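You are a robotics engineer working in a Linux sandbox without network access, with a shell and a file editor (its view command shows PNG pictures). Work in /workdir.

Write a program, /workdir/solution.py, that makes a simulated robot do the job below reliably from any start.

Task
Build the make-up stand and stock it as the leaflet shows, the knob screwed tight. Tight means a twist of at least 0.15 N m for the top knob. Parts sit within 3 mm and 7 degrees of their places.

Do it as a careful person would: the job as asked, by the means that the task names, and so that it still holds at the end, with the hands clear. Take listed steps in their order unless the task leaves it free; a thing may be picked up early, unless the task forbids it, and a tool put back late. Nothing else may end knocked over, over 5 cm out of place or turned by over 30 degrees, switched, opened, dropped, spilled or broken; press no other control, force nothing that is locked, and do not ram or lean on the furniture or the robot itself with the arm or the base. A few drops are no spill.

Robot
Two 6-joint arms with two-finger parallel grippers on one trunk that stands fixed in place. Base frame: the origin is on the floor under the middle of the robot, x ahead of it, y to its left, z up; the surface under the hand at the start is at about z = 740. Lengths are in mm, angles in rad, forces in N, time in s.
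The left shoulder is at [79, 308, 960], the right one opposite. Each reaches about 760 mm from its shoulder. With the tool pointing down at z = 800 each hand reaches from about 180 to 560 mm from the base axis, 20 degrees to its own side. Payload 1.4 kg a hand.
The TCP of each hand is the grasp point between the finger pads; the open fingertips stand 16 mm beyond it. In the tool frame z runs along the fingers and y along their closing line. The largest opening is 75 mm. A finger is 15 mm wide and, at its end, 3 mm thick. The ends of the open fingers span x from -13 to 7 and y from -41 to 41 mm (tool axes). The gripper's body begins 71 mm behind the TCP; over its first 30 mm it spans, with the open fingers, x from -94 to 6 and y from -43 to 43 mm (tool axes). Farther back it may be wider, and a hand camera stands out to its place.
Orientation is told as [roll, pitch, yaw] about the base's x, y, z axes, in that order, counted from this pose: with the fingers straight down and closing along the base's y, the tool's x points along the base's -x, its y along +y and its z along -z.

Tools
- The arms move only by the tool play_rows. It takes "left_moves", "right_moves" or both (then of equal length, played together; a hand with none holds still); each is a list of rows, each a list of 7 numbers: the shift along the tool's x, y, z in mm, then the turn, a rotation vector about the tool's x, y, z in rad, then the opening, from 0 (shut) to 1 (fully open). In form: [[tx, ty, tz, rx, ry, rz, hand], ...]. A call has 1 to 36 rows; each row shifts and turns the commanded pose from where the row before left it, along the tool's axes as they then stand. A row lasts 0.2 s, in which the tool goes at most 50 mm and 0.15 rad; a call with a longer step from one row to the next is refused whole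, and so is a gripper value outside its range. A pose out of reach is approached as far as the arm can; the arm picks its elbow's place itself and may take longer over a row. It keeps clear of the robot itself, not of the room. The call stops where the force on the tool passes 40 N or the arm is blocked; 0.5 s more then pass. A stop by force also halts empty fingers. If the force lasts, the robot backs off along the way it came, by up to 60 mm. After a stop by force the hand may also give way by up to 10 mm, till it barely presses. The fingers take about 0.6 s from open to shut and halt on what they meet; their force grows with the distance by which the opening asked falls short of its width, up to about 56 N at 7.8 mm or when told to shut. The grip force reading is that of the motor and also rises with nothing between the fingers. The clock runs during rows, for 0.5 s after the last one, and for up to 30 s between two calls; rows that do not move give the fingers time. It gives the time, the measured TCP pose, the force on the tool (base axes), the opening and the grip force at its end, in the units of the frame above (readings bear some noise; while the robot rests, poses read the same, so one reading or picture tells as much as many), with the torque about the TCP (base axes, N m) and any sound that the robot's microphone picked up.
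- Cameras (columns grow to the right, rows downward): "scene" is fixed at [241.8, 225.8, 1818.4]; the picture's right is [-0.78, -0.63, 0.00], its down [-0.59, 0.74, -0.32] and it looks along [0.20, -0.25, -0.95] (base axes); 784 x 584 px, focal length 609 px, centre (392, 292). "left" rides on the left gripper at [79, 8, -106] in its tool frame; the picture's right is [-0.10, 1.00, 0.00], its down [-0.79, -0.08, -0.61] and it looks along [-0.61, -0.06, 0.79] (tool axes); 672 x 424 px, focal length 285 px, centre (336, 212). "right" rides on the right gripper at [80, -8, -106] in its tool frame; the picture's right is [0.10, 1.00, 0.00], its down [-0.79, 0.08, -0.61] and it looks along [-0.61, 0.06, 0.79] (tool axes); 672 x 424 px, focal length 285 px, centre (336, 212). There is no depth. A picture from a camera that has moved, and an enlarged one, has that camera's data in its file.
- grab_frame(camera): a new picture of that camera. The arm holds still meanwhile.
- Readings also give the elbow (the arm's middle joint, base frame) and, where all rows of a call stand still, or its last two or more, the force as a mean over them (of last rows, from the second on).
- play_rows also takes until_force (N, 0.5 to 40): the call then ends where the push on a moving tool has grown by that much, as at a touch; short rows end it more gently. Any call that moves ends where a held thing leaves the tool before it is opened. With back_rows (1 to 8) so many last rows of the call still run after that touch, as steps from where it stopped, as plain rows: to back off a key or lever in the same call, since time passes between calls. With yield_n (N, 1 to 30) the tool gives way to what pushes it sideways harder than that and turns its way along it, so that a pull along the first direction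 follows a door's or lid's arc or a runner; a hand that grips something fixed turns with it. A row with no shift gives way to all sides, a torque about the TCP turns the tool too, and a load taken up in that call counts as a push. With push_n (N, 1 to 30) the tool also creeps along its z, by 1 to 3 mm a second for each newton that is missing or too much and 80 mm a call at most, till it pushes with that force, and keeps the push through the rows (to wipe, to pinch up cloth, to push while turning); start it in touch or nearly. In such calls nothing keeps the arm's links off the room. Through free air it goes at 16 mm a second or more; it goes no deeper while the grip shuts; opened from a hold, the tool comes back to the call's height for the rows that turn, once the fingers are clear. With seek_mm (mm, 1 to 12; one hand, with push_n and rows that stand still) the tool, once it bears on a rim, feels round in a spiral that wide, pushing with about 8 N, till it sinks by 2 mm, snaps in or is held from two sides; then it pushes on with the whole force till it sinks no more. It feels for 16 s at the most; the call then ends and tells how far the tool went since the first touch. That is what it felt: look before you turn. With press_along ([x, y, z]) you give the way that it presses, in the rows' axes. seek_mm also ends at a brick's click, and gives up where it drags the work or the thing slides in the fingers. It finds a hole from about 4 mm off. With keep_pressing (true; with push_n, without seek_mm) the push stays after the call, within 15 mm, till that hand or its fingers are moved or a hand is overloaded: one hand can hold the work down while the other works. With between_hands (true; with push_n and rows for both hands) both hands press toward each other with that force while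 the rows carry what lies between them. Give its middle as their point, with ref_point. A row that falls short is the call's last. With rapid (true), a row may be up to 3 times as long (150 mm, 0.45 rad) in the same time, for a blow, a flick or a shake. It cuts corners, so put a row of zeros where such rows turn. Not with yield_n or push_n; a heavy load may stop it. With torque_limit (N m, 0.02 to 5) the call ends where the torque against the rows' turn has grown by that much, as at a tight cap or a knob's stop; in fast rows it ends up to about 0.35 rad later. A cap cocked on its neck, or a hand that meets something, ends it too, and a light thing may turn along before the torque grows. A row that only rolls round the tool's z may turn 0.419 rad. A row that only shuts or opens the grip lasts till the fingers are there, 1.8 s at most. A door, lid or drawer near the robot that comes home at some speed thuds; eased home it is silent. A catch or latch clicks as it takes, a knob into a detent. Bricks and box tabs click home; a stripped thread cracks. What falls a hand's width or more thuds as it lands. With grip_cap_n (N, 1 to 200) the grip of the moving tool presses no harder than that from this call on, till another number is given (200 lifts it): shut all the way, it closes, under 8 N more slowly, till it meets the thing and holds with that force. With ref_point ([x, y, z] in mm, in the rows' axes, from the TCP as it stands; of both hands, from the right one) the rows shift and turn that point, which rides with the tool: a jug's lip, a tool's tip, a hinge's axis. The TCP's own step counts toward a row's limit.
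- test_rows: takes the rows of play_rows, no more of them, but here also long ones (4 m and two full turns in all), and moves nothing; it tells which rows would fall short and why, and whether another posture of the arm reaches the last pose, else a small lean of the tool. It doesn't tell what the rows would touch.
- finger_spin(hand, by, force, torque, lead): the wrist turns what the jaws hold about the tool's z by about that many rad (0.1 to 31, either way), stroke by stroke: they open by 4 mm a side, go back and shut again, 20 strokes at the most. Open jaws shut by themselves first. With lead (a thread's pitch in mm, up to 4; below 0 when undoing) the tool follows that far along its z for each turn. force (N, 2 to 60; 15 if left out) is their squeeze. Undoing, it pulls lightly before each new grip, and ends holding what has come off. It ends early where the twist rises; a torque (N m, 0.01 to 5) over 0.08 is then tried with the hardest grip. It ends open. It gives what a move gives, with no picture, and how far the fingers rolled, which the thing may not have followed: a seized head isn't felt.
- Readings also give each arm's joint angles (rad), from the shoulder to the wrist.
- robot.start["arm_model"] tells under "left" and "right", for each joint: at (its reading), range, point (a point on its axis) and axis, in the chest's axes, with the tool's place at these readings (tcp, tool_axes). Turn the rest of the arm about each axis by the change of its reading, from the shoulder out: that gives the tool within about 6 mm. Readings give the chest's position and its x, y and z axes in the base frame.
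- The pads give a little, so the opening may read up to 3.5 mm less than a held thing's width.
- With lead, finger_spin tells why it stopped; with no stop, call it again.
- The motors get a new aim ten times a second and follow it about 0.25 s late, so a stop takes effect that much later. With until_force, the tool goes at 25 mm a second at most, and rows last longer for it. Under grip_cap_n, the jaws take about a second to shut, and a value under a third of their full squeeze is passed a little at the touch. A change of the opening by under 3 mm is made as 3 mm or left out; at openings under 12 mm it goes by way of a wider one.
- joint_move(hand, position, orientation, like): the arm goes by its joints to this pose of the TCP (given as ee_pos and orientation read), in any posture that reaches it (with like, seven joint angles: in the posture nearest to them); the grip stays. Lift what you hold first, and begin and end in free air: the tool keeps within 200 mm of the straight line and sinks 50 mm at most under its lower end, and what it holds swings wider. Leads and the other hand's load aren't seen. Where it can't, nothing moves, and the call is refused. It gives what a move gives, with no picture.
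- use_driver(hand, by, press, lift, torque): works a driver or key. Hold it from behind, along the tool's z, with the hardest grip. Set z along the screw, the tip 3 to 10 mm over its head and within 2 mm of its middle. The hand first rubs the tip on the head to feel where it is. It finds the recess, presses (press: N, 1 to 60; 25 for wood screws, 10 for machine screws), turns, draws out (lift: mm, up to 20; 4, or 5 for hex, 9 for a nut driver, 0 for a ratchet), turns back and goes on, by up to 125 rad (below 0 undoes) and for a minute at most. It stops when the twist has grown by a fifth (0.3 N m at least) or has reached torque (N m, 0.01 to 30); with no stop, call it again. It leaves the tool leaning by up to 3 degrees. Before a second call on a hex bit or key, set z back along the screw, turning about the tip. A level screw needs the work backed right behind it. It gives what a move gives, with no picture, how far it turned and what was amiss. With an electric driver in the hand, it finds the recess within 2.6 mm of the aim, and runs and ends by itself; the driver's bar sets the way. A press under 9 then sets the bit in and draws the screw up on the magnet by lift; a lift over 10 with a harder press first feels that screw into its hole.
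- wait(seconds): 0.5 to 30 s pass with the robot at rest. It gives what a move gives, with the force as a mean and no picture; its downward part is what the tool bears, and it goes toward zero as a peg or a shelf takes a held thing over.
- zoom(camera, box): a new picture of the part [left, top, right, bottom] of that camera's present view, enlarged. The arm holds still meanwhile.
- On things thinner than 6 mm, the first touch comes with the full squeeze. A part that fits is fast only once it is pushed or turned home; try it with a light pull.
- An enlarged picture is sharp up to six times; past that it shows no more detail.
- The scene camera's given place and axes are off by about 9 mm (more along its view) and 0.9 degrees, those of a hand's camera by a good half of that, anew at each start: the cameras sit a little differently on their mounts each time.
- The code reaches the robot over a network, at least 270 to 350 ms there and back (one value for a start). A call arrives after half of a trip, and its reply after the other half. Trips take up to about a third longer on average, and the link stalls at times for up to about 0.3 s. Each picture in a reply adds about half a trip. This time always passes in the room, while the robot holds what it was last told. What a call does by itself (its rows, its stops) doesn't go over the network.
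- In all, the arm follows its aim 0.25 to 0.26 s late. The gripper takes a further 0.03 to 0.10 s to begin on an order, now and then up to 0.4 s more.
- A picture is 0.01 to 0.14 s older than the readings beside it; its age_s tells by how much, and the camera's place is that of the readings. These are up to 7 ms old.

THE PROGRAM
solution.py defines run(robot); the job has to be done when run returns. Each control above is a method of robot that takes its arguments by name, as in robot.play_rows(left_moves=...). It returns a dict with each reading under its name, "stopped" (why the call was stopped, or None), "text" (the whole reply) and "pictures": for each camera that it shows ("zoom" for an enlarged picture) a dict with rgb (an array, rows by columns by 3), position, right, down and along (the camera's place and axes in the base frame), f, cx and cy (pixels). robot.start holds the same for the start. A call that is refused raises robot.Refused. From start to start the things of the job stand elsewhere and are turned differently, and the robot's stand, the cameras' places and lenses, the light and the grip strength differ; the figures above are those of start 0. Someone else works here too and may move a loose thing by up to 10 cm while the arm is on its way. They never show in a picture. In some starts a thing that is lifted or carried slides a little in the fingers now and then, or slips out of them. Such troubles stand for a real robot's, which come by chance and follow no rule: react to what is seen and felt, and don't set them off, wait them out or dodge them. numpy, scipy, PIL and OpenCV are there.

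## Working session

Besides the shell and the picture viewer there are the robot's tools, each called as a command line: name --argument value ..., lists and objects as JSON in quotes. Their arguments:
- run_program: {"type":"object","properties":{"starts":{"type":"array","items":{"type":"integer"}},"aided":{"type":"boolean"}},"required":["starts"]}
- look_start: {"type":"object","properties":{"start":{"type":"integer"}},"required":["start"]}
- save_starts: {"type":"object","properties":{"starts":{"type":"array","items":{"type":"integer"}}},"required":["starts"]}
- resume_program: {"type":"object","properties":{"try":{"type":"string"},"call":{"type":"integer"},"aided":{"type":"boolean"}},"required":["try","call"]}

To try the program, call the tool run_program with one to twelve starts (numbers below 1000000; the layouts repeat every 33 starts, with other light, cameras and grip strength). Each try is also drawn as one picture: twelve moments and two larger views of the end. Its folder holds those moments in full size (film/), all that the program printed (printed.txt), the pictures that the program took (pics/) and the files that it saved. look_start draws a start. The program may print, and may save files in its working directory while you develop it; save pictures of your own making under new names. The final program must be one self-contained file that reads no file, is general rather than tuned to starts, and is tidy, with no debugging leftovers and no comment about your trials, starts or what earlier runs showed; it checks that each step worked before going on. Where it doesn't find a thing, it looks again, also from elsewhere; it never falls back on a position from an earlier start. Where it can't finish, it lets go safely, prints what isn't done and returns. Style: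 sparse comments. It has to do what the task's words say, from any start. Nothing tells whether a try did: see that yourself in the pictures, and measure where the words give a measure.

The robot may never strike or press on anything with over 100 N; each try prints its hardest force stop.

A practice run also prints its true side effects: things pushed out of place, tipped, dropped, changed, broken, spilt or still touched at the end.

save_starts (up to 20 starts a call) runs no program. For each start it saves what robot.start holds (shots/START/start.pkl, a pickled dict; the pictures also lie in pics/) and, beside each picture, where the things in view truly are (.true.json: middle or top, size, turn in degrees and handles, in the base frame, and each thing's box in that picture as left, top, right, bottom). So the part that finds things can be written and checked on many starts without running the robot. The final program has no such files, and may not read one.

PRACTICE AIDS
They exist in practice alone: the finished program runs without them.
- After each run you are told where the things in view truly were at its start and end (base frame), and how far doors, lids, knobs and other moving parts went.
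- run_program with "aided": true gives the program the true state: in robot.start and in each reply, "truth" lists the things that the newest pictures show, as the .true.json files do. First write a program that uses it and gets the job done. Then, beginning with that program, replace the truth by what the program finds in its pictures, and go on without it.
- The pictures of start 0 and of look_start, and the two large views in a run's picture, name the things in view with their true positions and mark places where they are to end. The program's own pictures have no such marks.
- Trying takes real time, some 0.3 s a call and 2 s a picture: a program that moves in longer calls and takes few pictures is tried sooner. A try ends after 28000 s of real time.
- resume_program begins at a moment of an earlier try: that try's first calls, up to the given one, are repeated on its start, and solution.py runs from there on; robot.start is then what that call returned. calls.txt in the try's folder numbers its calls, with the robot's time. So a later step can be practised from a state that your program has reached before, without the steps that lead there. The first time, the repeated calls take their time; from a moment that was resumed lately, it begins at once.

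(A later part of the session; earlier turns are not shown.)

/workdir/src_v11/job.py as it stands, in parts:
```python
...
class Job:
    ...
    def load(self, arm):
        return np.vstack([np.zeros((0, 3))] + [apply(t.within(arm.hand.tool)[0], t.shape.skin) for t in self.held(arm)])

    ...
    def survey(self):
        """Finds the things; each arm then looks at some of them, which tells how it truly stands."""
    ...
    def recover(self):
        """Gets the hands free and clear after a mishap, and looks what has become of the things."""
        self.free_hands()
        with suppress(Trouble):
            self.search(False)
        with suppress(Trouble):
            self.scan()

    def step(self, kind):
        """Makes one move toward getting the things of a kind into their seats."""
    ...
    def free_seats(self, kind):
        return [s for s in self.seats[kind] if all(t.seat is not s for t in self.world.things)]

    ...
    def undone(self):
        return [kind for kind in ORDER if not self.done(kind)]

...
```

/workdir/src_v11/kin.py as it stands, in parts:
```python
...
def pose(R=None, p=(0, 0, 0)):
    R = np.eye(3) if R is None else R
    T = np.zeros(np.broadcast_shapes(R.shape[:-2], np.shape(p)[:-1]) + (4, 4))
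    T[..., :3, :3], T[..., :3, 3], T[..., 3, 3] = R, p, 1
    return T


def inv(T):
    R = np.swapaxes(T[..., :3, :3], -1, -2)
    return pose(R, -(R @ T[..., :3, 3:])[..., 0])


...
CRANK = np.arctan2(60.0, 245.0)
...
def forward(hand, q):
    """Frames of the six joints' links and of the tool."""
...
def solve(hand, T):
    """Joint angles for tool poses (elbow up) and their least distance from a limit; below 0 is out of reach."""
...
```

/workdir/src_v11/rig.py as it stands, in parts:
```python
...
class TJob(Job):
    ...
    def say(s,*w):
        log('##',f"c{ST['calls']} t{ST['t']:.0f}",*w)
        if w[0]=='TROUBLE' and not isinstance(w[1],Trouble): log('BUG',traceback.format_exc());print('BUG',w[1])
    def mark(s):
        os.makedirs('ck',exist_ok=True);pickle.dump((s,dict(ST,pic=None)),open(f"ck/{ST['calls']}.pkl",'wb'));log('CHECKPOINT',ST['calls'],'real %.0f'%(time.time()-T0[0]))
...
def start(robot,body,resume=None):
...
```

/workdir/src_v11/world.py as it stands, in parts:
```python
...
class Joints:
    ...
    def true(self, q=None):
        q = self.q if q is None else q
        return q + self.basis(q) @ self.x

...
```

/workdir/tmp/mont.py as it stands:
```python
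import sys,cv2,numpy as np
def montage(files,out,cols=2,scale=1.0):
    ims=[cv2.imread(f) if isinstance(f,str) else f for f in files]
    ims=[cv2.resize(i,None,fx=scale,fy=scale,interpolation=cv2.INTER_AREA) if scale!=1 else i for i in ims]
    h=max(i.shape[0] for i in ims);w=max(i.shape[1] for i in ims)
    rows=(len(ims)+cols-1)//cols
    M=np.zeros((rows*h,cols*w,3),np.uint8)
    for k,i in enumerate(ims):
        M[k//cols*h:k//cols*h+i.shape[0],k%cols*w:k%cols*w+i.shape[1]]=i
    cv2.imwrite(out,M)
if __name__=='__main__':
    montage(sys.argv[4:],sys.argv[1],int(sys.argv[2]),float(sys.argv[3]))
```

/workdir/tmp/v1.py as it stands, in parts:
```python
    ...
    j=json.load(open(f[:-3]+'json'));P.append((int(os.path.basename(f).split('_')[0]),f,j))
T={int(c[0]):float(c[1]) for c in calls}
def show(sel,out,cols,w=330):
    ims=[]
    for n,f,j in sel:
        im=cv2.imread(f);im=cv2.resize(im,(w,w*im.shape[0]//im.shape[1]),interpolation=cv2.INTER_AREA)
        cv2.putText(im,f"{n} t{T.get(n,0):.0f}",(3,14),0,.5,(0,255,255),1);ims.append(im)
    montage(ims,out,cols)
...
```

View /workdir/tmp/m.png

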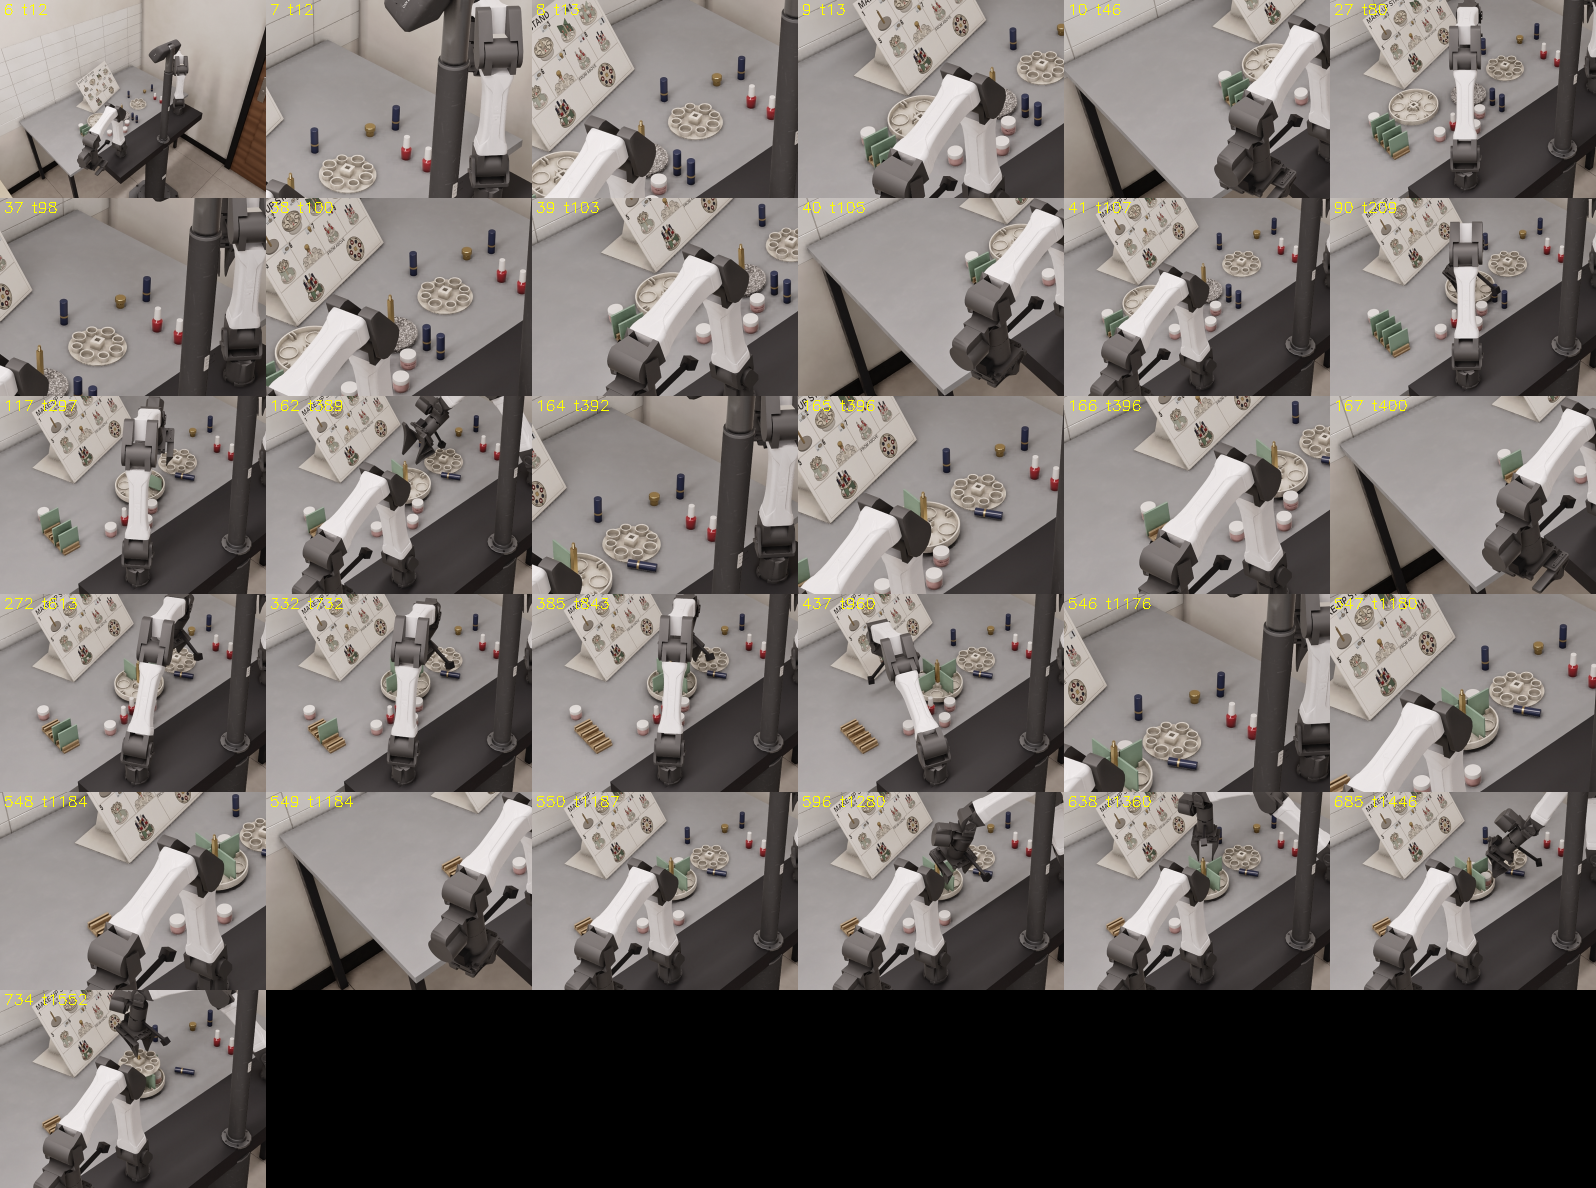

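```bash
cd /workdir; python tmp/v1.py 044_start20 all 28 118 1 7
```

```text
504 504 33 [30, 31, 32, 34, 37, 38, 39, 40, 41, 44, 46, 55, 58, 60, 64, 66, 69, 71, 73, 76, 78, 80, 89, 90, 93, 95, 100, 103, 107, 111, 114, 116, 117]
```

View /workdir/tmp/m.png

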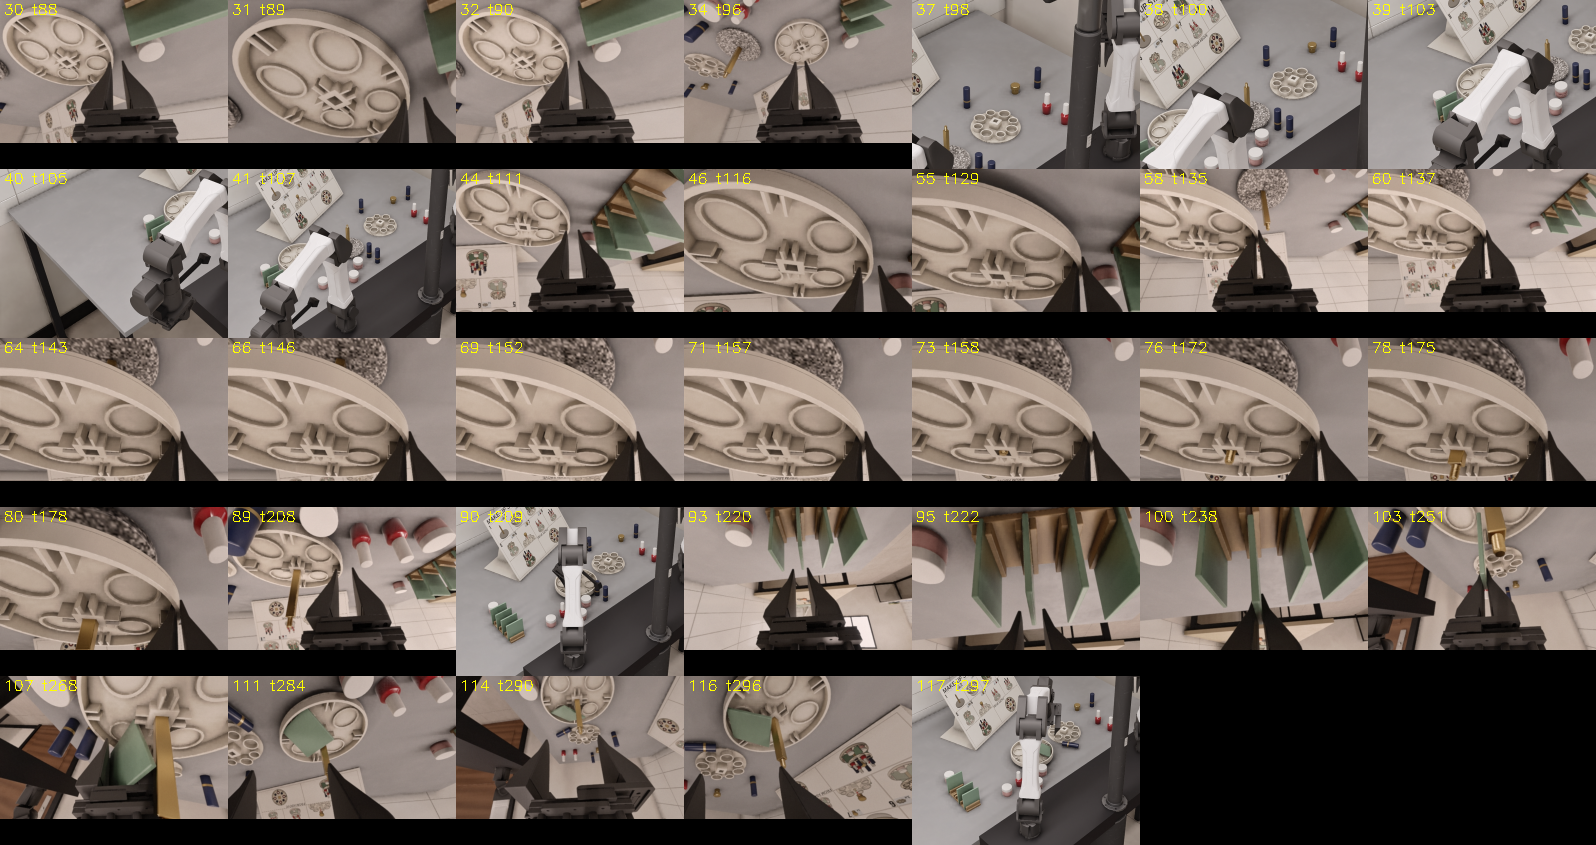

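```bash
cd /workdir; python - <<'E'
s=open('/workdir/tmp/v1.py').read()
s=s.replace("T={int(c[0]):float(c[1]) for c in calls}","T={p[0]:c for p,c in zip(P,pc)}").replace('''f"{n} t{T.get(n,0):.0f}"''','''f"{n} c{T[n][0]} t{T[n][1]:.0f}"''')
open('/workdir/tmp/v1.py','w').write(s)
E
sed -n 58,104p runs/044_start20/calls.txt | sed 's/ s / /' | tr '\n' ';'; python tmp/v1.py 044_start20 all 100 116 1 3; python - <<'E'
import json,glob
for n in (89,100,103,107,111,114,116):
    j=json.load(open(glob.glob(f'/workdir/runs/044_start20/pics/{n:03d}_*.json')[0]));print(n,j['position'],j['along'])
E
```

```text
58 134.6 play_rows;59 134.9 zoom;60 136.9 play_rows;61 137.3 zoom;62 139.9 play_rows;63 140.2 zoom;64 142.9 play_rows;65 143.5 zoom;66 146.0 play_rows;67 148.1 play_rows;68 150.2 play_rows;69 152.2 play_rows;70 154.3 play_rows;71 157.0 play_rows;72 157.4 grab_frame;73 158.2 zoom;74 164.4 play_rows;75 164.7 grab_frame;76 172.2 play_rows;77 172.6 zoom;78 174.9 play_rows;79 176.2 play_rows;80 178.2 play_rows;81 178.6 zoom;82 187.5 play_rows;83 187.8 grab_frame;84 191.8 play_rows;85 193.1 play_rows;86 196.4 play_rows;87 196.9 grab_frame;88 199.8 joint_move;89 208.3 play_rows;90 208.6 zoom;91 216.2 play_rows;92 216.6 grab_frame;93 220.1 play_rows;94 220.4 zoom;95 221.8 zoom;96 228.6 play_rows;97 232.2 play_rows;98 232.5 grab_frame;99 237.3 play_rows;100 237.7 grab_frame;101 242.8 zoom;102 250.9 play_rows;103 251.2 grab_frame;104 255.4 zoom;504 504 6 [100, 103, 107, 111, 114, 116]
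89 [272.7, 2.6, 875.5] [0.872, 0.2088, -0.4427]
100 [441.4, 188.1, 873.7] [0.1306, 0.9487, -0.2881]
103 [439.3, -5.9, 909.7] [-0.0949, -0.8865, -0.4529]
107 [428.8, 27.2, 858.7] [-0.2724, -0.7972, -0.5388]
111 [204.6, -93.0, 980.7] [0.9028, -0.0904, -0.4204]
114 [442.1, 118.8, 984.2] [-0.1101, -0.8851, -0.4521]
116 [276.0, 58.0, 985.4] [0.5562, -0.7053, -0.4395]
```

View /workdir/tmp/m.png

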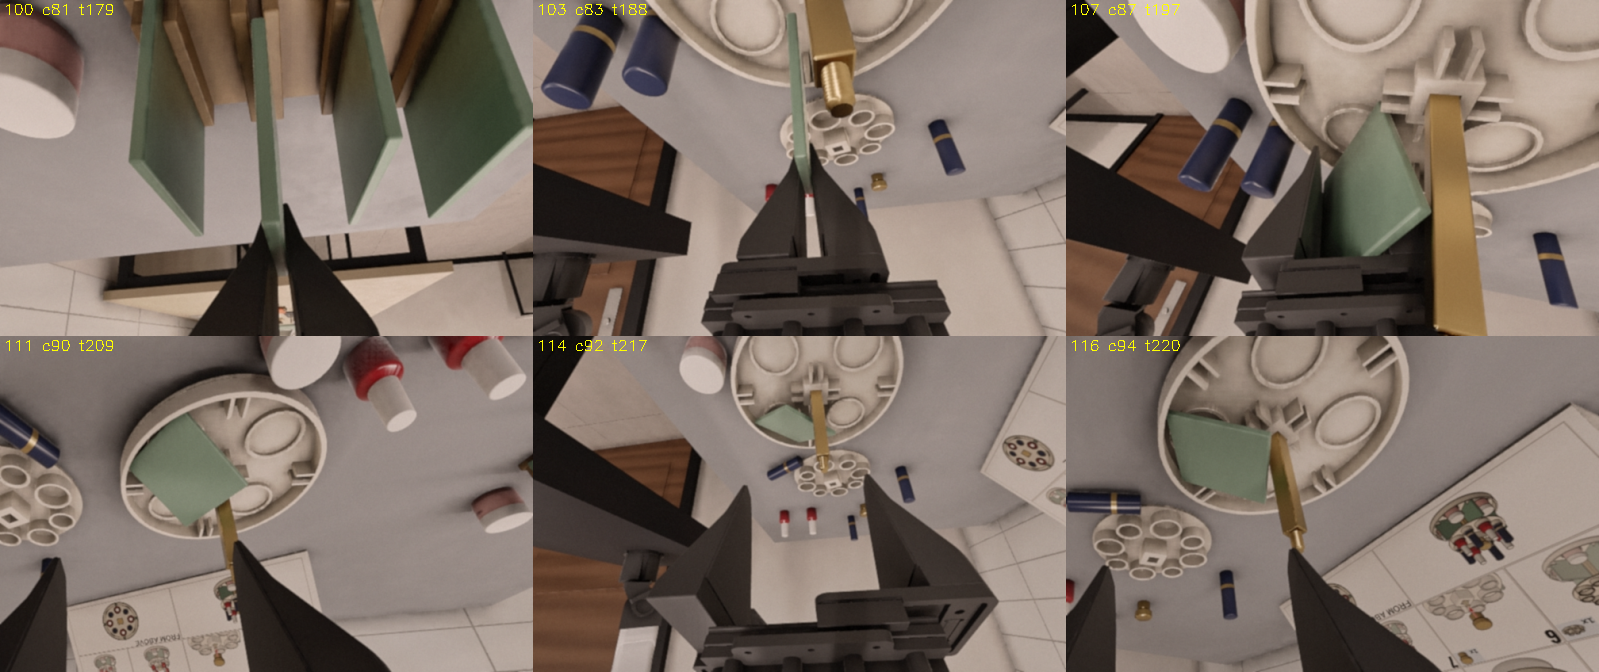

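```bash
cd /workdir; cat > solution.py <<'E'
import sys;sys.path.insert(0,'/workdir/src')
from rig import *
def body(j):
    j.survey()
    while j.undone()[0]=='large tier' or len(j.free_seats('panel'))>3 and ST['calls']<125:
        j.mark()
        try: j.step(j.undone()[0])
        except Trouble as t: j.say('TROUBLE',t);j.recover()
def run(robot): start(robot,body)
E
```

```text
(no output)
```

run_program --starts '[20,53]'

```text
start 20: the program ran to its end; ended at 243 s after 117 calls; force stops 0; side effects: none; picture: runs/045_start20/film.png
truly, at the start (base frame, mm): large tier middle [527.0, 135.0, 750.0], turned -91.0 degrees; small tier middle [459.0, -258.0, 753.0], turned 106.0 degrees; divider panel middle [383.0, 306.0, 786.0], turned -95.0 degrees; night cream jar middle [289.0, 58.0, 759.0], turned 5.0 degrees; nail varnish bottle middle [350.0, 102.0, 774.0], turned -139.0 degrees; navy lipstick middle [299.0, -82.0, 776.0], turned -80.0 degrees; divider panel middle [421.0, 303.0, 786.0], turned -95.0 degrees; night cream jar middle [345.0, 166.0, 759.0], turned 67.0 degrees; nail varnish bottle middle [405.0, -418.0, 774.0], turned 104.0 degrees; navy lipstick middle [346.0, -81.0, 776.0], turned 157.0 degrees; divider panel middle [459.0, 300.0, 786.0], turned -95.0 degrees; night cream jar middle [560.0, 281.0, 759.0], turned 46.0 degrees; nail varnish bottle middle [364.0, 53.0, 774.0], turned 178.0 degrees; navy lipstick middle [592.0, -268.0, 776.0], turned 145.0 degrees; divider panel middle [497.0, 296.0, 786.0], turned -95.0 degrees; night cream jar middle [334.0, -7.0, 759.0], turned -113.0 degrees
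truly, at the end (base frame, mm): large tier middle [440.0, -51.0, 764.0], turned -90.0 degrees; small tier middle [459.0, -258.0, 753.0], turned 106.0 degrees; divider panel middle [382.0, 307.0, 786.0], turned -95.0 degrees; nail varnish bottle middle [350.0, 102.0, 774.0], turned -139.0 degrees; navy lipstick middle [299.0, -82.0, 776.0], turned -80.0 degrees; divider panel middle [420.0, 303.0, 786.0], turned -95.0 degrees; night cream jar middle [345.0, 166.0, 759.0], turned 67.0 degrees; nail varnish bottle middle [405.0, -418.0, 774.0], turned 104.0 degrees; navy lipstick middle [337.0, -158.0, 776.0], turned -179.0 degrees; divider panel middle [440.0, -100.0, 796.0], turned 90.0 degrees; night cream jar middle [560.0, 281.0, 759.0], turned 46.0 degrees; nail varnish bottle middle [364.0, 53.0, 774.0], turned 178.0 degrees; navy lipstick middle [592.0, -268.0, 776.0], turned 145.0 degrees; divider panel middle [496.0, 296.0, 786.0], turned -95.0 degrees; night cream jar middle [334.0, -7.0, 759.0], turned -113.0 degrees; nail varnish bottle middle [333.0, -420.0, 774.0], turned 82.0 degrees
missing [] seated 2 real 381 117 49

start 53: the program ran to its end; ended at 178 s after 91 calls; force stops 0; side effects: none; picture: runs/045_start53/film.png
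truly, at the start (base frame, mm): large tier middle [527.0, 135.0, 750.0], turned -91.0 degrees; small tier middle [459.0, -258.0, 753.0], turned 106.0 degrees; divider panel middle [383.0, 306.0, 786.0], turned -95.0 degrees; night cream jar middle [289.0, 58.0, 759.0], turned 5.0 degrees; nail varnish bottle middle [350.0, 102.0, 774.0], turned -139.0 degrees; navy lipstick middle [299.0, -82.0, 776.0], turned -80.0 degrees; divider panel middle [421.0, 303.0, 786.0], turned -95.0 degrees; night cream jar middle [345.0, 166.0, 759.0], turned 67.0 degrees; nail varnish bottle middle [405.0, -418.0, 774.0], turned 104.0 degrees; navy lipstick middle [346.0, -81.0, 776.0], turned 157.0 degrees; divider panel middle [459.0, 300.0, 786.0], turned -95.0 degrees; night cream jar middle [560.0, 281.0, 759.0], turned 46.0 degrees; nail varnish bottle middle [364.0, 53.0, 774.0], turned 178.0 degrees; navy lipstick middle [592.0, -268.0, 776.0], turned 145.0 degrees; divider panel middle [497.0, 296.0, 786.0], turned -95.0 degrees; night cream jar middle [334.0, -7.0, 759.0], turned -113.0 degrees
truly, at the end (base frame, mm): large tier middle [440.0, -50.0, 764.0], turned -91.0 degrees; small tier middle [459.0, -258.0, 753.0], turned 106.0 degrees; divider panel middle [439.0, -99.0, 796.0], turned -91.0 degrees; night cream jar middle [289.0, 58.0, 759.0], turned 5.0 degrees; nail varnish bottle middle [350.0, 102.0, 774.0], turned -139.0 degrees; navy lipstick middle [299.0, -82.0, 776.0], turned -80.0 degrees; divider panel middle [421.0, 303.0, 786.0], turned -95.0 degrees; night cream jar middle [345.0, 166.0, 759.0], turned 67.0 degrees; nail varnish bottle middle [405.0, -418.0, 774.0], turned 104.0 degrees; navy lipstick middle [346.0, -81.0, 776.0], turned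 157.0 degrees; divider panel middle [459.0, 300.0, 786.0], turned -95.0 degrees; night cream jar middle [560.0, 281.0, 759.0], turned 46.0 degrees; nail varnish bottle middle [364.0, 53.0, 774.0], turned 178.0 degrees; navy lipstick middle [592.0, -268.0, 776.0], turned 145.0 degrees; divider panel middle [497.0, 297.0, 786.0], turned -95.0 degrees; night cream jar middle [334.0, -7.0, 759.0], turned -113.0 degrees
missing [] seated 2 real 282 91 40
```

```bash
cd /workdir; for s in 20 53; do n=$(grep -n "MOVE panel" runs/045_start$s/log.txt | head -1 | cut -d: -f1); grep MOVE runs/045_start$s/log.txt; tail -n +$n runs/045_start$s/log.txt | sed -n 9,24p | cut -c1-230; done
```

```text
## c21 t64 MOVE lipstick [334.5 -83.2] right lean 15 score 38 to [ 320. -160.  740.]
## c39 t100 MOVE large tier [516.3 131.7] left lean 15 score 36 to [426.8 -52.8 754.1]
## c82 t171 MOVE panel [453.8 294.7] left lean 34 score 26 to [ 428.1 -103.4  758.1]
  c88 t188 play l n6 [460.6 315.9 811.2] F [1.1 0.7 2.5] tz 0.04 gap 18.9 0.0  
## c88 t188 at grasp [ 0.7 -0.6 -0.9] [ 0.1 -0.2  0.1]
  c89 t189 play l n1 [460.3 316.3 811.2] F [ 4.1 -2.8  3.2] tz 0.01 gap 4.0 53.1  
## c89 t189 gap 4.0 of 5
  c90 t191 play l n7 [456.7 315.8 834.6] F [ 1.   0.2 -3.5] tz 0.05 gap 4.0 52.8  
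  p39 left f405 pan*:0.83/66/s0/d0.5
  c92 t201 play l n32 [ 422.4 -116.1  871.2] F [-9.   8.  -0.2] tz 0.09 gap 4.0 52.7  
  p40 left f285 lar:0.97/120/s3/d2.2 sma:0.98/401/s1/d0.7 bas:0.83/46/s1/d0.3 kno:0.98/52/s0/d0.6 pan*:0.76/66/s1/d0.3 var:0.82/38/s1/d1.1 lip:0.82/73/s0/d0.5 lip:0.89/83/s1/d0.6 lip:0.88/96/s1/d1.0 lip:0.88/94/s0/d0.4
## c93 t201 look True True [ -1.3 -19.1  49.4] [0.2 0.7 0.8]
  c94 t204 play l n4 [ 441.1 -117.3  847.4] F [ 5.1 -4.8 -2.7] tz 0.09 gap 4.0 52.7  
  c95 t206 play l n6 [ 438.4 -116.1  842.8] F [  8.6 -10.7  -1. ] tz 0.02 gap 4.0 52.6  
  p41 left f454 lar:0.95/186/s12/d2.5 bas:0.91/56/s2/d0.2
## c96 t206 look False True [-1.5 -3.8 19.8] [-0.1  0.3 -0.5]
  c97 t209 play l n7 [ 443.9 -116.9  849.7] F [ 2.2 -2.   1.6] tz 0.01 gap 4.0 53.2  
  p42 left f454 lar:0.94/161/s2/d1.0 bas:0.88/67/s2/d0.2 pan*:0.45/22/s0/d0.0
## c98 t209 look False True [ 1.3  1.7 26.9] [ 0.2 -0.6 -0.3]
## c21 t53 MOVE large tier [523.2 121.5] left lean 15 score 35 to [430.8 -60.5 754.1]
## c65 t123 MOVE panel [389.3 294.7] right lean 50 score 25 to [ 429.7 -113.4  758. ]
## c71 t143 at grasp [ 0.4 -0.3 -0.8] [-0.3 -0.  -0.6]
  c72 t144 play r n1 [368.6 318.5 839.4] F [4.5 6.6 2.4] tz 0.04 gap 4.0 53.8  
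## c72 t144 gap 4.0 of 5
  c73 t146 play r n6 [368.  318.8 861.2] F [ 0.5  0.4 -3.3] tz 0.02 gap 4.0 52.7  
  p33 right f393 pan*:0.86/36/s0/d0.7
  c75 t153 play r n18 [ 442.9 -128.6  861.2] F [-4.5 -0.1  1.1] tz -0.1 gap 4.0 53.1  
  p34 right f285 lar:0.72/472/s9/d3.8 rac:0.66/239/s4/d3.0 bas:0.72/25/s0/d0.0 pan:0.61/64/s0/d0.3 pan:0.98/53/s0/d0.4 pan*:0.67/36/s0/d0.4 jar:0.71/96/s2/d1.3 jar:0.84/43/s0/d0.6 jar:0.89/28/s0/d0.2 jar:0.67/21/s1/d0.5 var:0.68/5
## c76 t153 look True True [15.4  1.6 28.5] [-1.3 -1.1 -0.3]
  c77 t156 play r n8 [ 441.1 -113.   856.6] F [ 0.  -1.1  2.7] tz -0.02 gap 4.0 53.0  
  p35 right f452 lar:0.75/472/s2/d1.8 bas:0.96/26/s0/d0.1 pan*:0.86/36/s0/d0.2
## c78 t156 look True True [ 1.4  1.7 22.5] [ 0.4 -0.2  0.1]
  c79 t159 play r n6 [ 439.  -112.   855.2] F [-0.7 -0.2  2.2] tz 0.0 gap 4.0 52.9  
  p36 right f452 lar:0.75/491/s0/d0.2 bas:0.93/28/s0/d0.2 pan*:0.94/36/s0/d0.3
## c80 t159 look True True [ 0.8 -0.6 21.1] [ 0.2 -0.4 -0. ]
  c81 t162 play r n5 [ 440.  -112.2  843.1] F [-2.7 -0.7  1.6] tz -0.02 gap 4.0 53.4  
  p37 right f452 lar:0.80/456/s1/d0.7 bas:1.00/22/s0/d0.2 pan*:0.91/33/s0/d0.8
```

```bash
cd /workdir; cat > solution.py <<'E'
def run(robot):
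    print(robot.start.get("stopped"))
    print("\n".join(l for l in robot.start["text"].split("\n") if not l.startswith(("right_", "chest"))))
E
cat > tmp/v2.py <<'E'
import sys;sys.path.insert(0,'/workdir/src')
from job import *
import json,glob
np.set_printoptions(precision=2,suppress=True,linewidth=200)
def cam(n,run='044_start20',suf='*'):
    j=json.load(open(glob.glob(f'/workdir/runs/{run}/pics/{n:03d}_{suf}.json')[0]));return pose(np.array([j['right'],j['down'],j['along']]).T,j['position'])
m=pose(np.array([[-.1,1,0],[-.79,-.08,-.61],[-.61,-.06,.79]]).T,(79,8,-106))
for n in (100,103,107,111):
    T=cam(n)@inv(m);q,mg=solve('left',T);print(n,T[:3,3],'z',T[:3,2],'q',q,mg)
E
python tmp/v2.py
```

```text
100 [458.57 313.26 834.01] z [ 0.02  0.58 -0.81] q [0.12 0.64 1.6  0.96 2.19 1.62] 0.3727019224035291
103 [ 426.83 -122.56  848.29] z [-0.   -0.43 -0.9 ] q [ 0.82  1.12  0.64  1.04  1.27 -0.76] 0.10400997834231304
107 [392.51 -77.41 786.07] z [-0.26 -0.28 -0.92] q [ 0.78  1.34  0.44  1.35  1.18 -0.83] 0.025824788710446002
111 [ 323.47 -104.86  923.57] z [ 0.46  0.01 -0.88] q [1.07 0.74 1.05 1.12 1.99 0.96] 0.34738845535971624
```

resume_program --try "044_start20" --call 84

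```text
start 20: the program ran to its end; ended at 192 s after 0 calls; force stops 0; side effects: mo divider2 is still touched; mo foot is still touched; picture: runs/046_start20/film.png
truly, at the start (base frame, mm): large tier middle [527.0, 135.0, 750.0], turned -91.0 degrees; small tier middle [459.0, -258.0, 753.0], turned 106.0 degrees; divider panel middle [383.0, 306.0, 786.0], turned -95.0 degrees; night cream jar middle [289.0, 58.0, 759.0], turned 5.0 degrees; nail varnish bottle middle [350.0, 102.0, 774.0], turned -139.0 degrees; navy lipstick middle [299.0, -82.0, 776.0], turned -80.0 degrees; divider panel middle [421.0, 303.0, 786.0], turned -95.0 degrees; night cream jar middle [345.0, 166.0, 759.0], turned 67.0 degrees; nail varnish bottle middle [405.0, -418.0, 774.0], turned 104.0 degrees; navy lipstick middle [346.0, -81.0, 776.0], turned 157.0 degrees; divider panel middle [459.0, 300.0, 786.0], turned -95.0 degrees; night cream jar middle [560.0, 281.0, 759.0], turned 46.0 degrees; nail varnish bottle middle [364.0, 53.0, 774.0], turned 178.0 degrees; navy lipstick middle [592.0, -268.0, 776.0], turned 145.0 degrees; divider panel middle [497.0, 296.0, 786.0], turned -95.0 degrees; night cream jar middle [334.0, -7.0, 759.0], turned -113.0 degrees
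truly, at the end (base frame, mm): large tier middle [438.0, -60.0, 781.0], turned -92.0 degrees; small tier middle [459.0, -258.0, 753.0], turned 106.0 degrees; divider panel middle [384.0, 306.0, 786.0], turned -95.0 degrees; night cream jar middle [289.0, 58.0, 759.0], turned 5.0 degrees; nail varnish bottle middle [350.0, 102.0, 774.0], turned -139.0 degrees; navy lipstick middle [299.0, -82.0, 776.0], turned -80.0 degrees; divider panel middle [421.0, 303.0, 786.0], turned -95.0 degrees; night cream jar middle [345.0, 166.0, 759.0], turned 67.0 degrees; nail varnish bottle middle [405.0, -418.0, 774.0], turned 104.0 degrees; navy lipstick middle [342.0, -82.0, 777.0], turned 157.0 degrees; divider panel middle [422.0, -113.0, 804.0], turned 86.0 degrees; night cream jar middle [560.0, 281.0, 759.0], turned 46.0 degrees; nail varnish bottle middle [364.0, 53.0, 774.0], turned 178.0 degrees; navy lipstick middle [592.0, -268.0, 776.0], turned 145.0 degrees; divider panel middle [497.0, 297.0, 786.0], turned -94.0 degrees; night cream jar middle [334.0, -7.0, 759.0], turned -113.0 degrees
None
time_s: 191.8
left_ee_pos: [420.5, -123.5, 816.1]
left_orientation: [-0.075, -0.43, -1.613]
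left_ft_force: [0.6, 0.4, 24.8]
left_ft_torque: [-0.13, -0.28, 0.06]
left_finger_gap: 4.0
left_finger_force: 53.1
left_joint angles: [0.812, 1.312, 0.0, 0.384, 1.194, 1.213, -0.771]
left_elbow: [249.0, 99.8, 1028.1]
left joints allow a turn about the tool's z of: [1.222, 0.0]
```

save_starts --starts '[27,20,22]'

```text
shots/27: start.pkl, pics/000_scene.true.json, pics/000_right.true.json, pics/000_left.true.json
shots/20: start.pkl, pics/000_scene.true.json, pics/000_right.true.json, pics/000_left.true.json
shots/22: start.pkl, pics/000_scene.true.json, pics/000_right.true.json, pics/000_left.true.json
```

```bash
cd /workdir; cat >> tmp/v2.py <<'E'
T=cam(103)@inv(m)
for d in (0,6,9,12,15):
    G=pose(None,d*np.array([.68,-.73,0]))@T;q,mg=solve('left',G)
    for off in (0,-.06):
        c=q+np.array([0,0,off,0,0,0]);want=forward('left',c)[-1];c[2]=max(c[2],CRANK+.06)
        print(d,'margin %.3f'%mg,q,'elbow offset',off,'clamp moves tool by',forward('left',c)[-1][:3,3]-want[:3,3])
E
python tmp/v2.py | tail -10; python tmp/v1.py 044_start20 hand 440 545 1 8 >/dev/null; cat tmp/lay.py | head -20
```

```text
0 margin 0.104 [ 0.82  1.12  0.64  1.04  1.27 -0.76] elbow offset 0 clamp moves tool by [0. 0. 0.]
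0 margin 0.104 [ 0.82  1.12  0.64  1.04  1.27 -0.76] elbow offset -0.06 clamp moves tool by [0. 0. 0.]
6 margin 0.046 [ 0.82  1.19  0.51  1.11  1.27 -0.76] elbow offset 0 clamp moves tool by [0. 0. 0.]
6 margin 0.046 [ 0.82  1.19  0.51  1.11  1.27 -0.76] elbow offset -0.06 clamp moves tool by [0. 0. 0.]
9 margin 0.017 [ 0.82  1.24  0.4   1.16  1.27 -0.76] elbow offset 0 clamp moves tool by [0. 0. 0.]
9 margin 0.017 [ 0.82  1.24  0.4   1.16  1.27 -0.76] elbow offset -0.06 clamp moves tool by [0. 0. 0.]
12 margin -0.012 [ 0.82  1.32  0.24  1.24  1.27 -0.76] elbow offset 0 clamp moves tool by [ -7.6    8.15 -17.33]
12 margin -0.012 [ 0.82  1.32  0.24  1.24  1.27 -0.76] elbow offset -0.06 clamp moves tool by [-14.47  15.52 -35.29]
15 margin -0.041 [ 0.82  1.32  0.24  1.24  1.27 -0.76] elbow offset 0 clamp moves tool by [ -7.61   8.16 -17.33]
15 margin -0.041 [ 0.82  1.32  0.24  1.24  1.27 -0.76] elbow offset -0.06 clamp moves tool by [-14.5   15.55 -35.3 ]
import sys;sys.path.insert(0,'/workdir/src')
from plan import *
import pickle,json
NM={'jar':'night cream jar','varnish':'nail varnish bottle','lipstick':'navy lipstick','panel':'divider panel'}
out={}
for s in range(20):
    L=pickle.load(open(f'lay{s}.pkl','rb'))
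    tr=sum([json.load(open(f'../shots/{s}/pics/000_{c}.true.json'))['things'] for c in('scene','left','right')],[])
    A,B=[],[]
    for k,T in L:
        c=[np.array(x['centre'][:2]) for x in tr if x['name']==NM.get(k,k)]
        if c:
            b=min(c,key=lambda p:norm(p-T[:2,3]))
            if norm(b-T[:2,3])<40 and k!='panel': A.append(complex(*T[:2,3]));B.append(complex(*b))
    A,B=np.array(A),np.array(B);m=np.linalg.lstsq(np.c_[A,np.ones(len(A))],B,rcond=None)[0]
    M=[]
    for k,T in L:
        if k=='panel': continue
        z=m[0]*complex(*T[:2,3])+m[1];M.append((k,z.real,z.imag,heading(T)+np.angle(m[0])))
    for x in tr:
```

View /workdir/tmp/m.png

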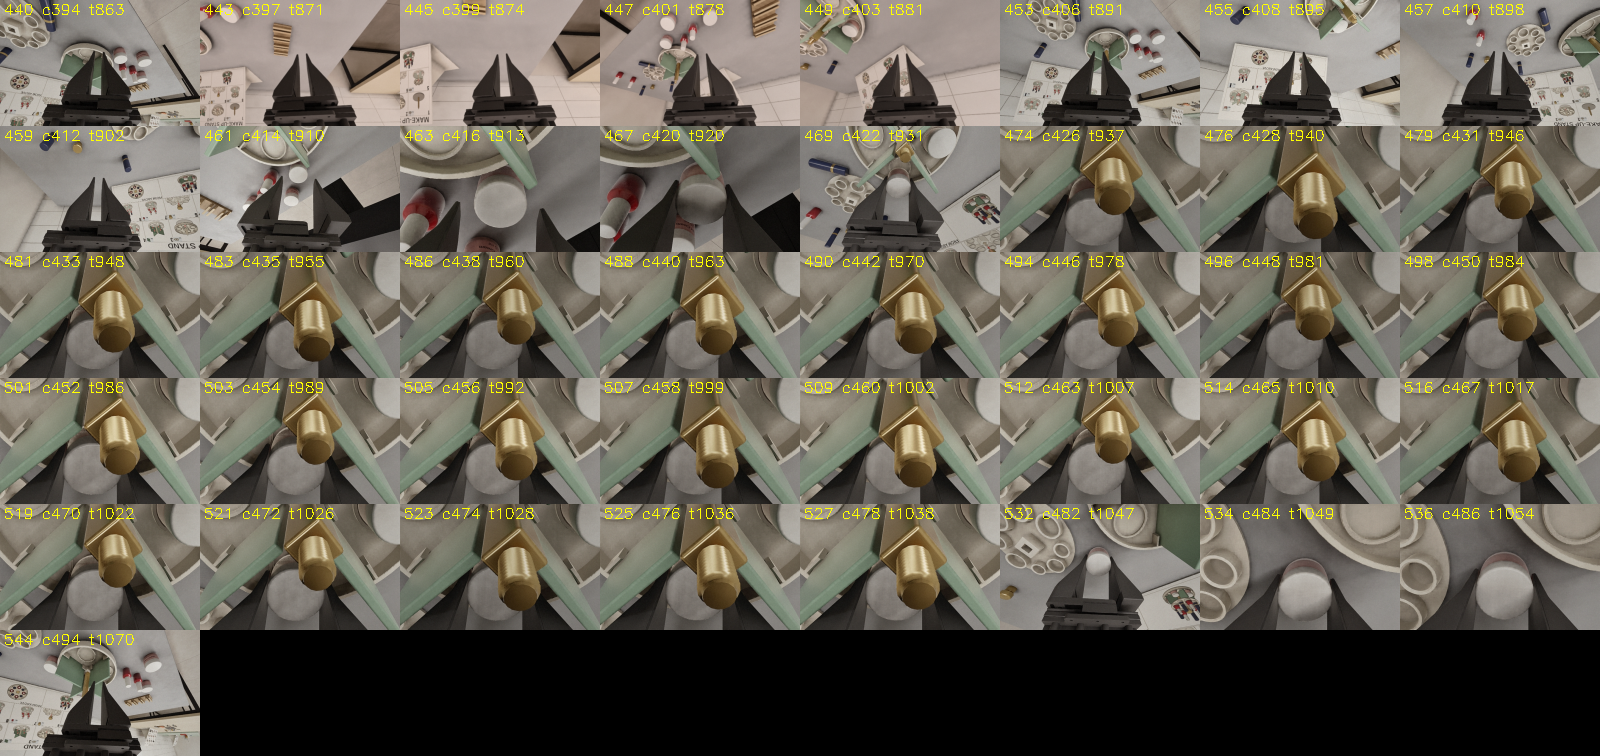

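```bash
cd /workdir; for r in 484,503 550,560 828,838; do sed -n ${r}p runs/044_start20/calls.txt | sed 's/ s / /;s/play_rows/P/;s/grab_frame/G/;s/zoom/Z/' | tr '\n' ';'; echo; done; cat > tmp/v3.py <<'E'
import sys;sys.argv=['x','044_start20']
from v1 import *
sel=[p for p in P if any(a<=T[p[0]][0]<=b for a,b in((482,503),(548,559),(828,840)))]
show(sel,'/workdir/tmp/m.png',6,266)
for n,f,j in sel:
    if j['position'][2]<1500: print(T[n][0],os.path.basename(f)[4:8],j['position'],end='; ')
E
python tmp/v3.py; python - <<'E'
import json
for c in('scene',):
    for x in json.load(open(f'/workdir/shots/27/pics/000_{c}.true.json'))['things']:
        if 'leaf' in x['name'] or 'stand' in x['name'] or 'rack' in x['name'] or 'knob' in x['name']: print(x)
E
sed -n 20,40p tmp/lay.py
```

```text
484 1049.4 Z;485 1053.6 P;486 1053.9 Z;487 1055.5 P;488 1056.8 P;489 1059.9 P;490 1061.4 P;491 1063.6 P;492 1065.1 joint_move;493 1069.9 P;494 1070.3 G;495 1075.7 P;496 1076.0 Z;497 1076.8 Z;498 1077.5 Z;499 1078.2 Z;500 1079.8 Z;501 1081.3 joint_move;502 1085.1 P;503 1085.4 G;
550 1186.9 P;551 1187.4 G;552 1190.4 P;553 1190.8 G;554 1193.8 P;555 1194.2 G;556 1195.8 joint_move;557 1201.7 P;558 1205.3 P;559 1205.7 G;560 1208.5 P;
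828 1809.8 Z;829 1812.2 P;830 1812.6 Z;831 1814.3 P;832 1816.7 P;833 1817.0 Z;834 1817.8 Z;835 1819.2 joint_move;836 1822.6 P;837 1823.0 G;838 1827.1 P;
482 righ [428.8, -122.2, 887.7]; 484 zoom [430.0, -123.1, 874.5]; 486 zoom [443.3, -132.5, 885.3]; 494 righ [229.2, -166.9, 929.2]; 503 righ [227.4, -173.1, 936.4]; 549 left [224.6, 342.3, 1023.7]; 551 left [398.0, 357.4, 1018.5]; 553 left [249.4, 204.9, 1022.7]; 555 left [416.3, 180.0, 1020.4]; 559 righ [245.0, -196.6, 1015.2]; 828 zoom [326.1, -52.5, 968.0]; 830 zoom [328.4, -8.4, 969.5]; 833 zoom [318.8, -1.8, 998.6]; 837 righ [226.4, -170.9, 933.0]; 840 left [223.3, 346.0, 1021.1];     for x in tr:
        k={v:k for k,v in NM.items()}.get(x['name'],x['name'])
        if k in COUNTS and k!='panel' and all(np.hypot(m_[1]-x['centre'][0],m_[2]-x['centre'][1])>20 for m_ in M if m_[0]==k): M.append((k,*x['centre'][:2],0.))
    if s==12: M.append(('base',510,40,0.))
    out[s]=M;print(s,len(M),'%.1f'%np.abs(m[0]*A+m[1]-B).max(),end=' | ')
pickle.dump(out,open('../keep/layouts.pkl','wb'))
```

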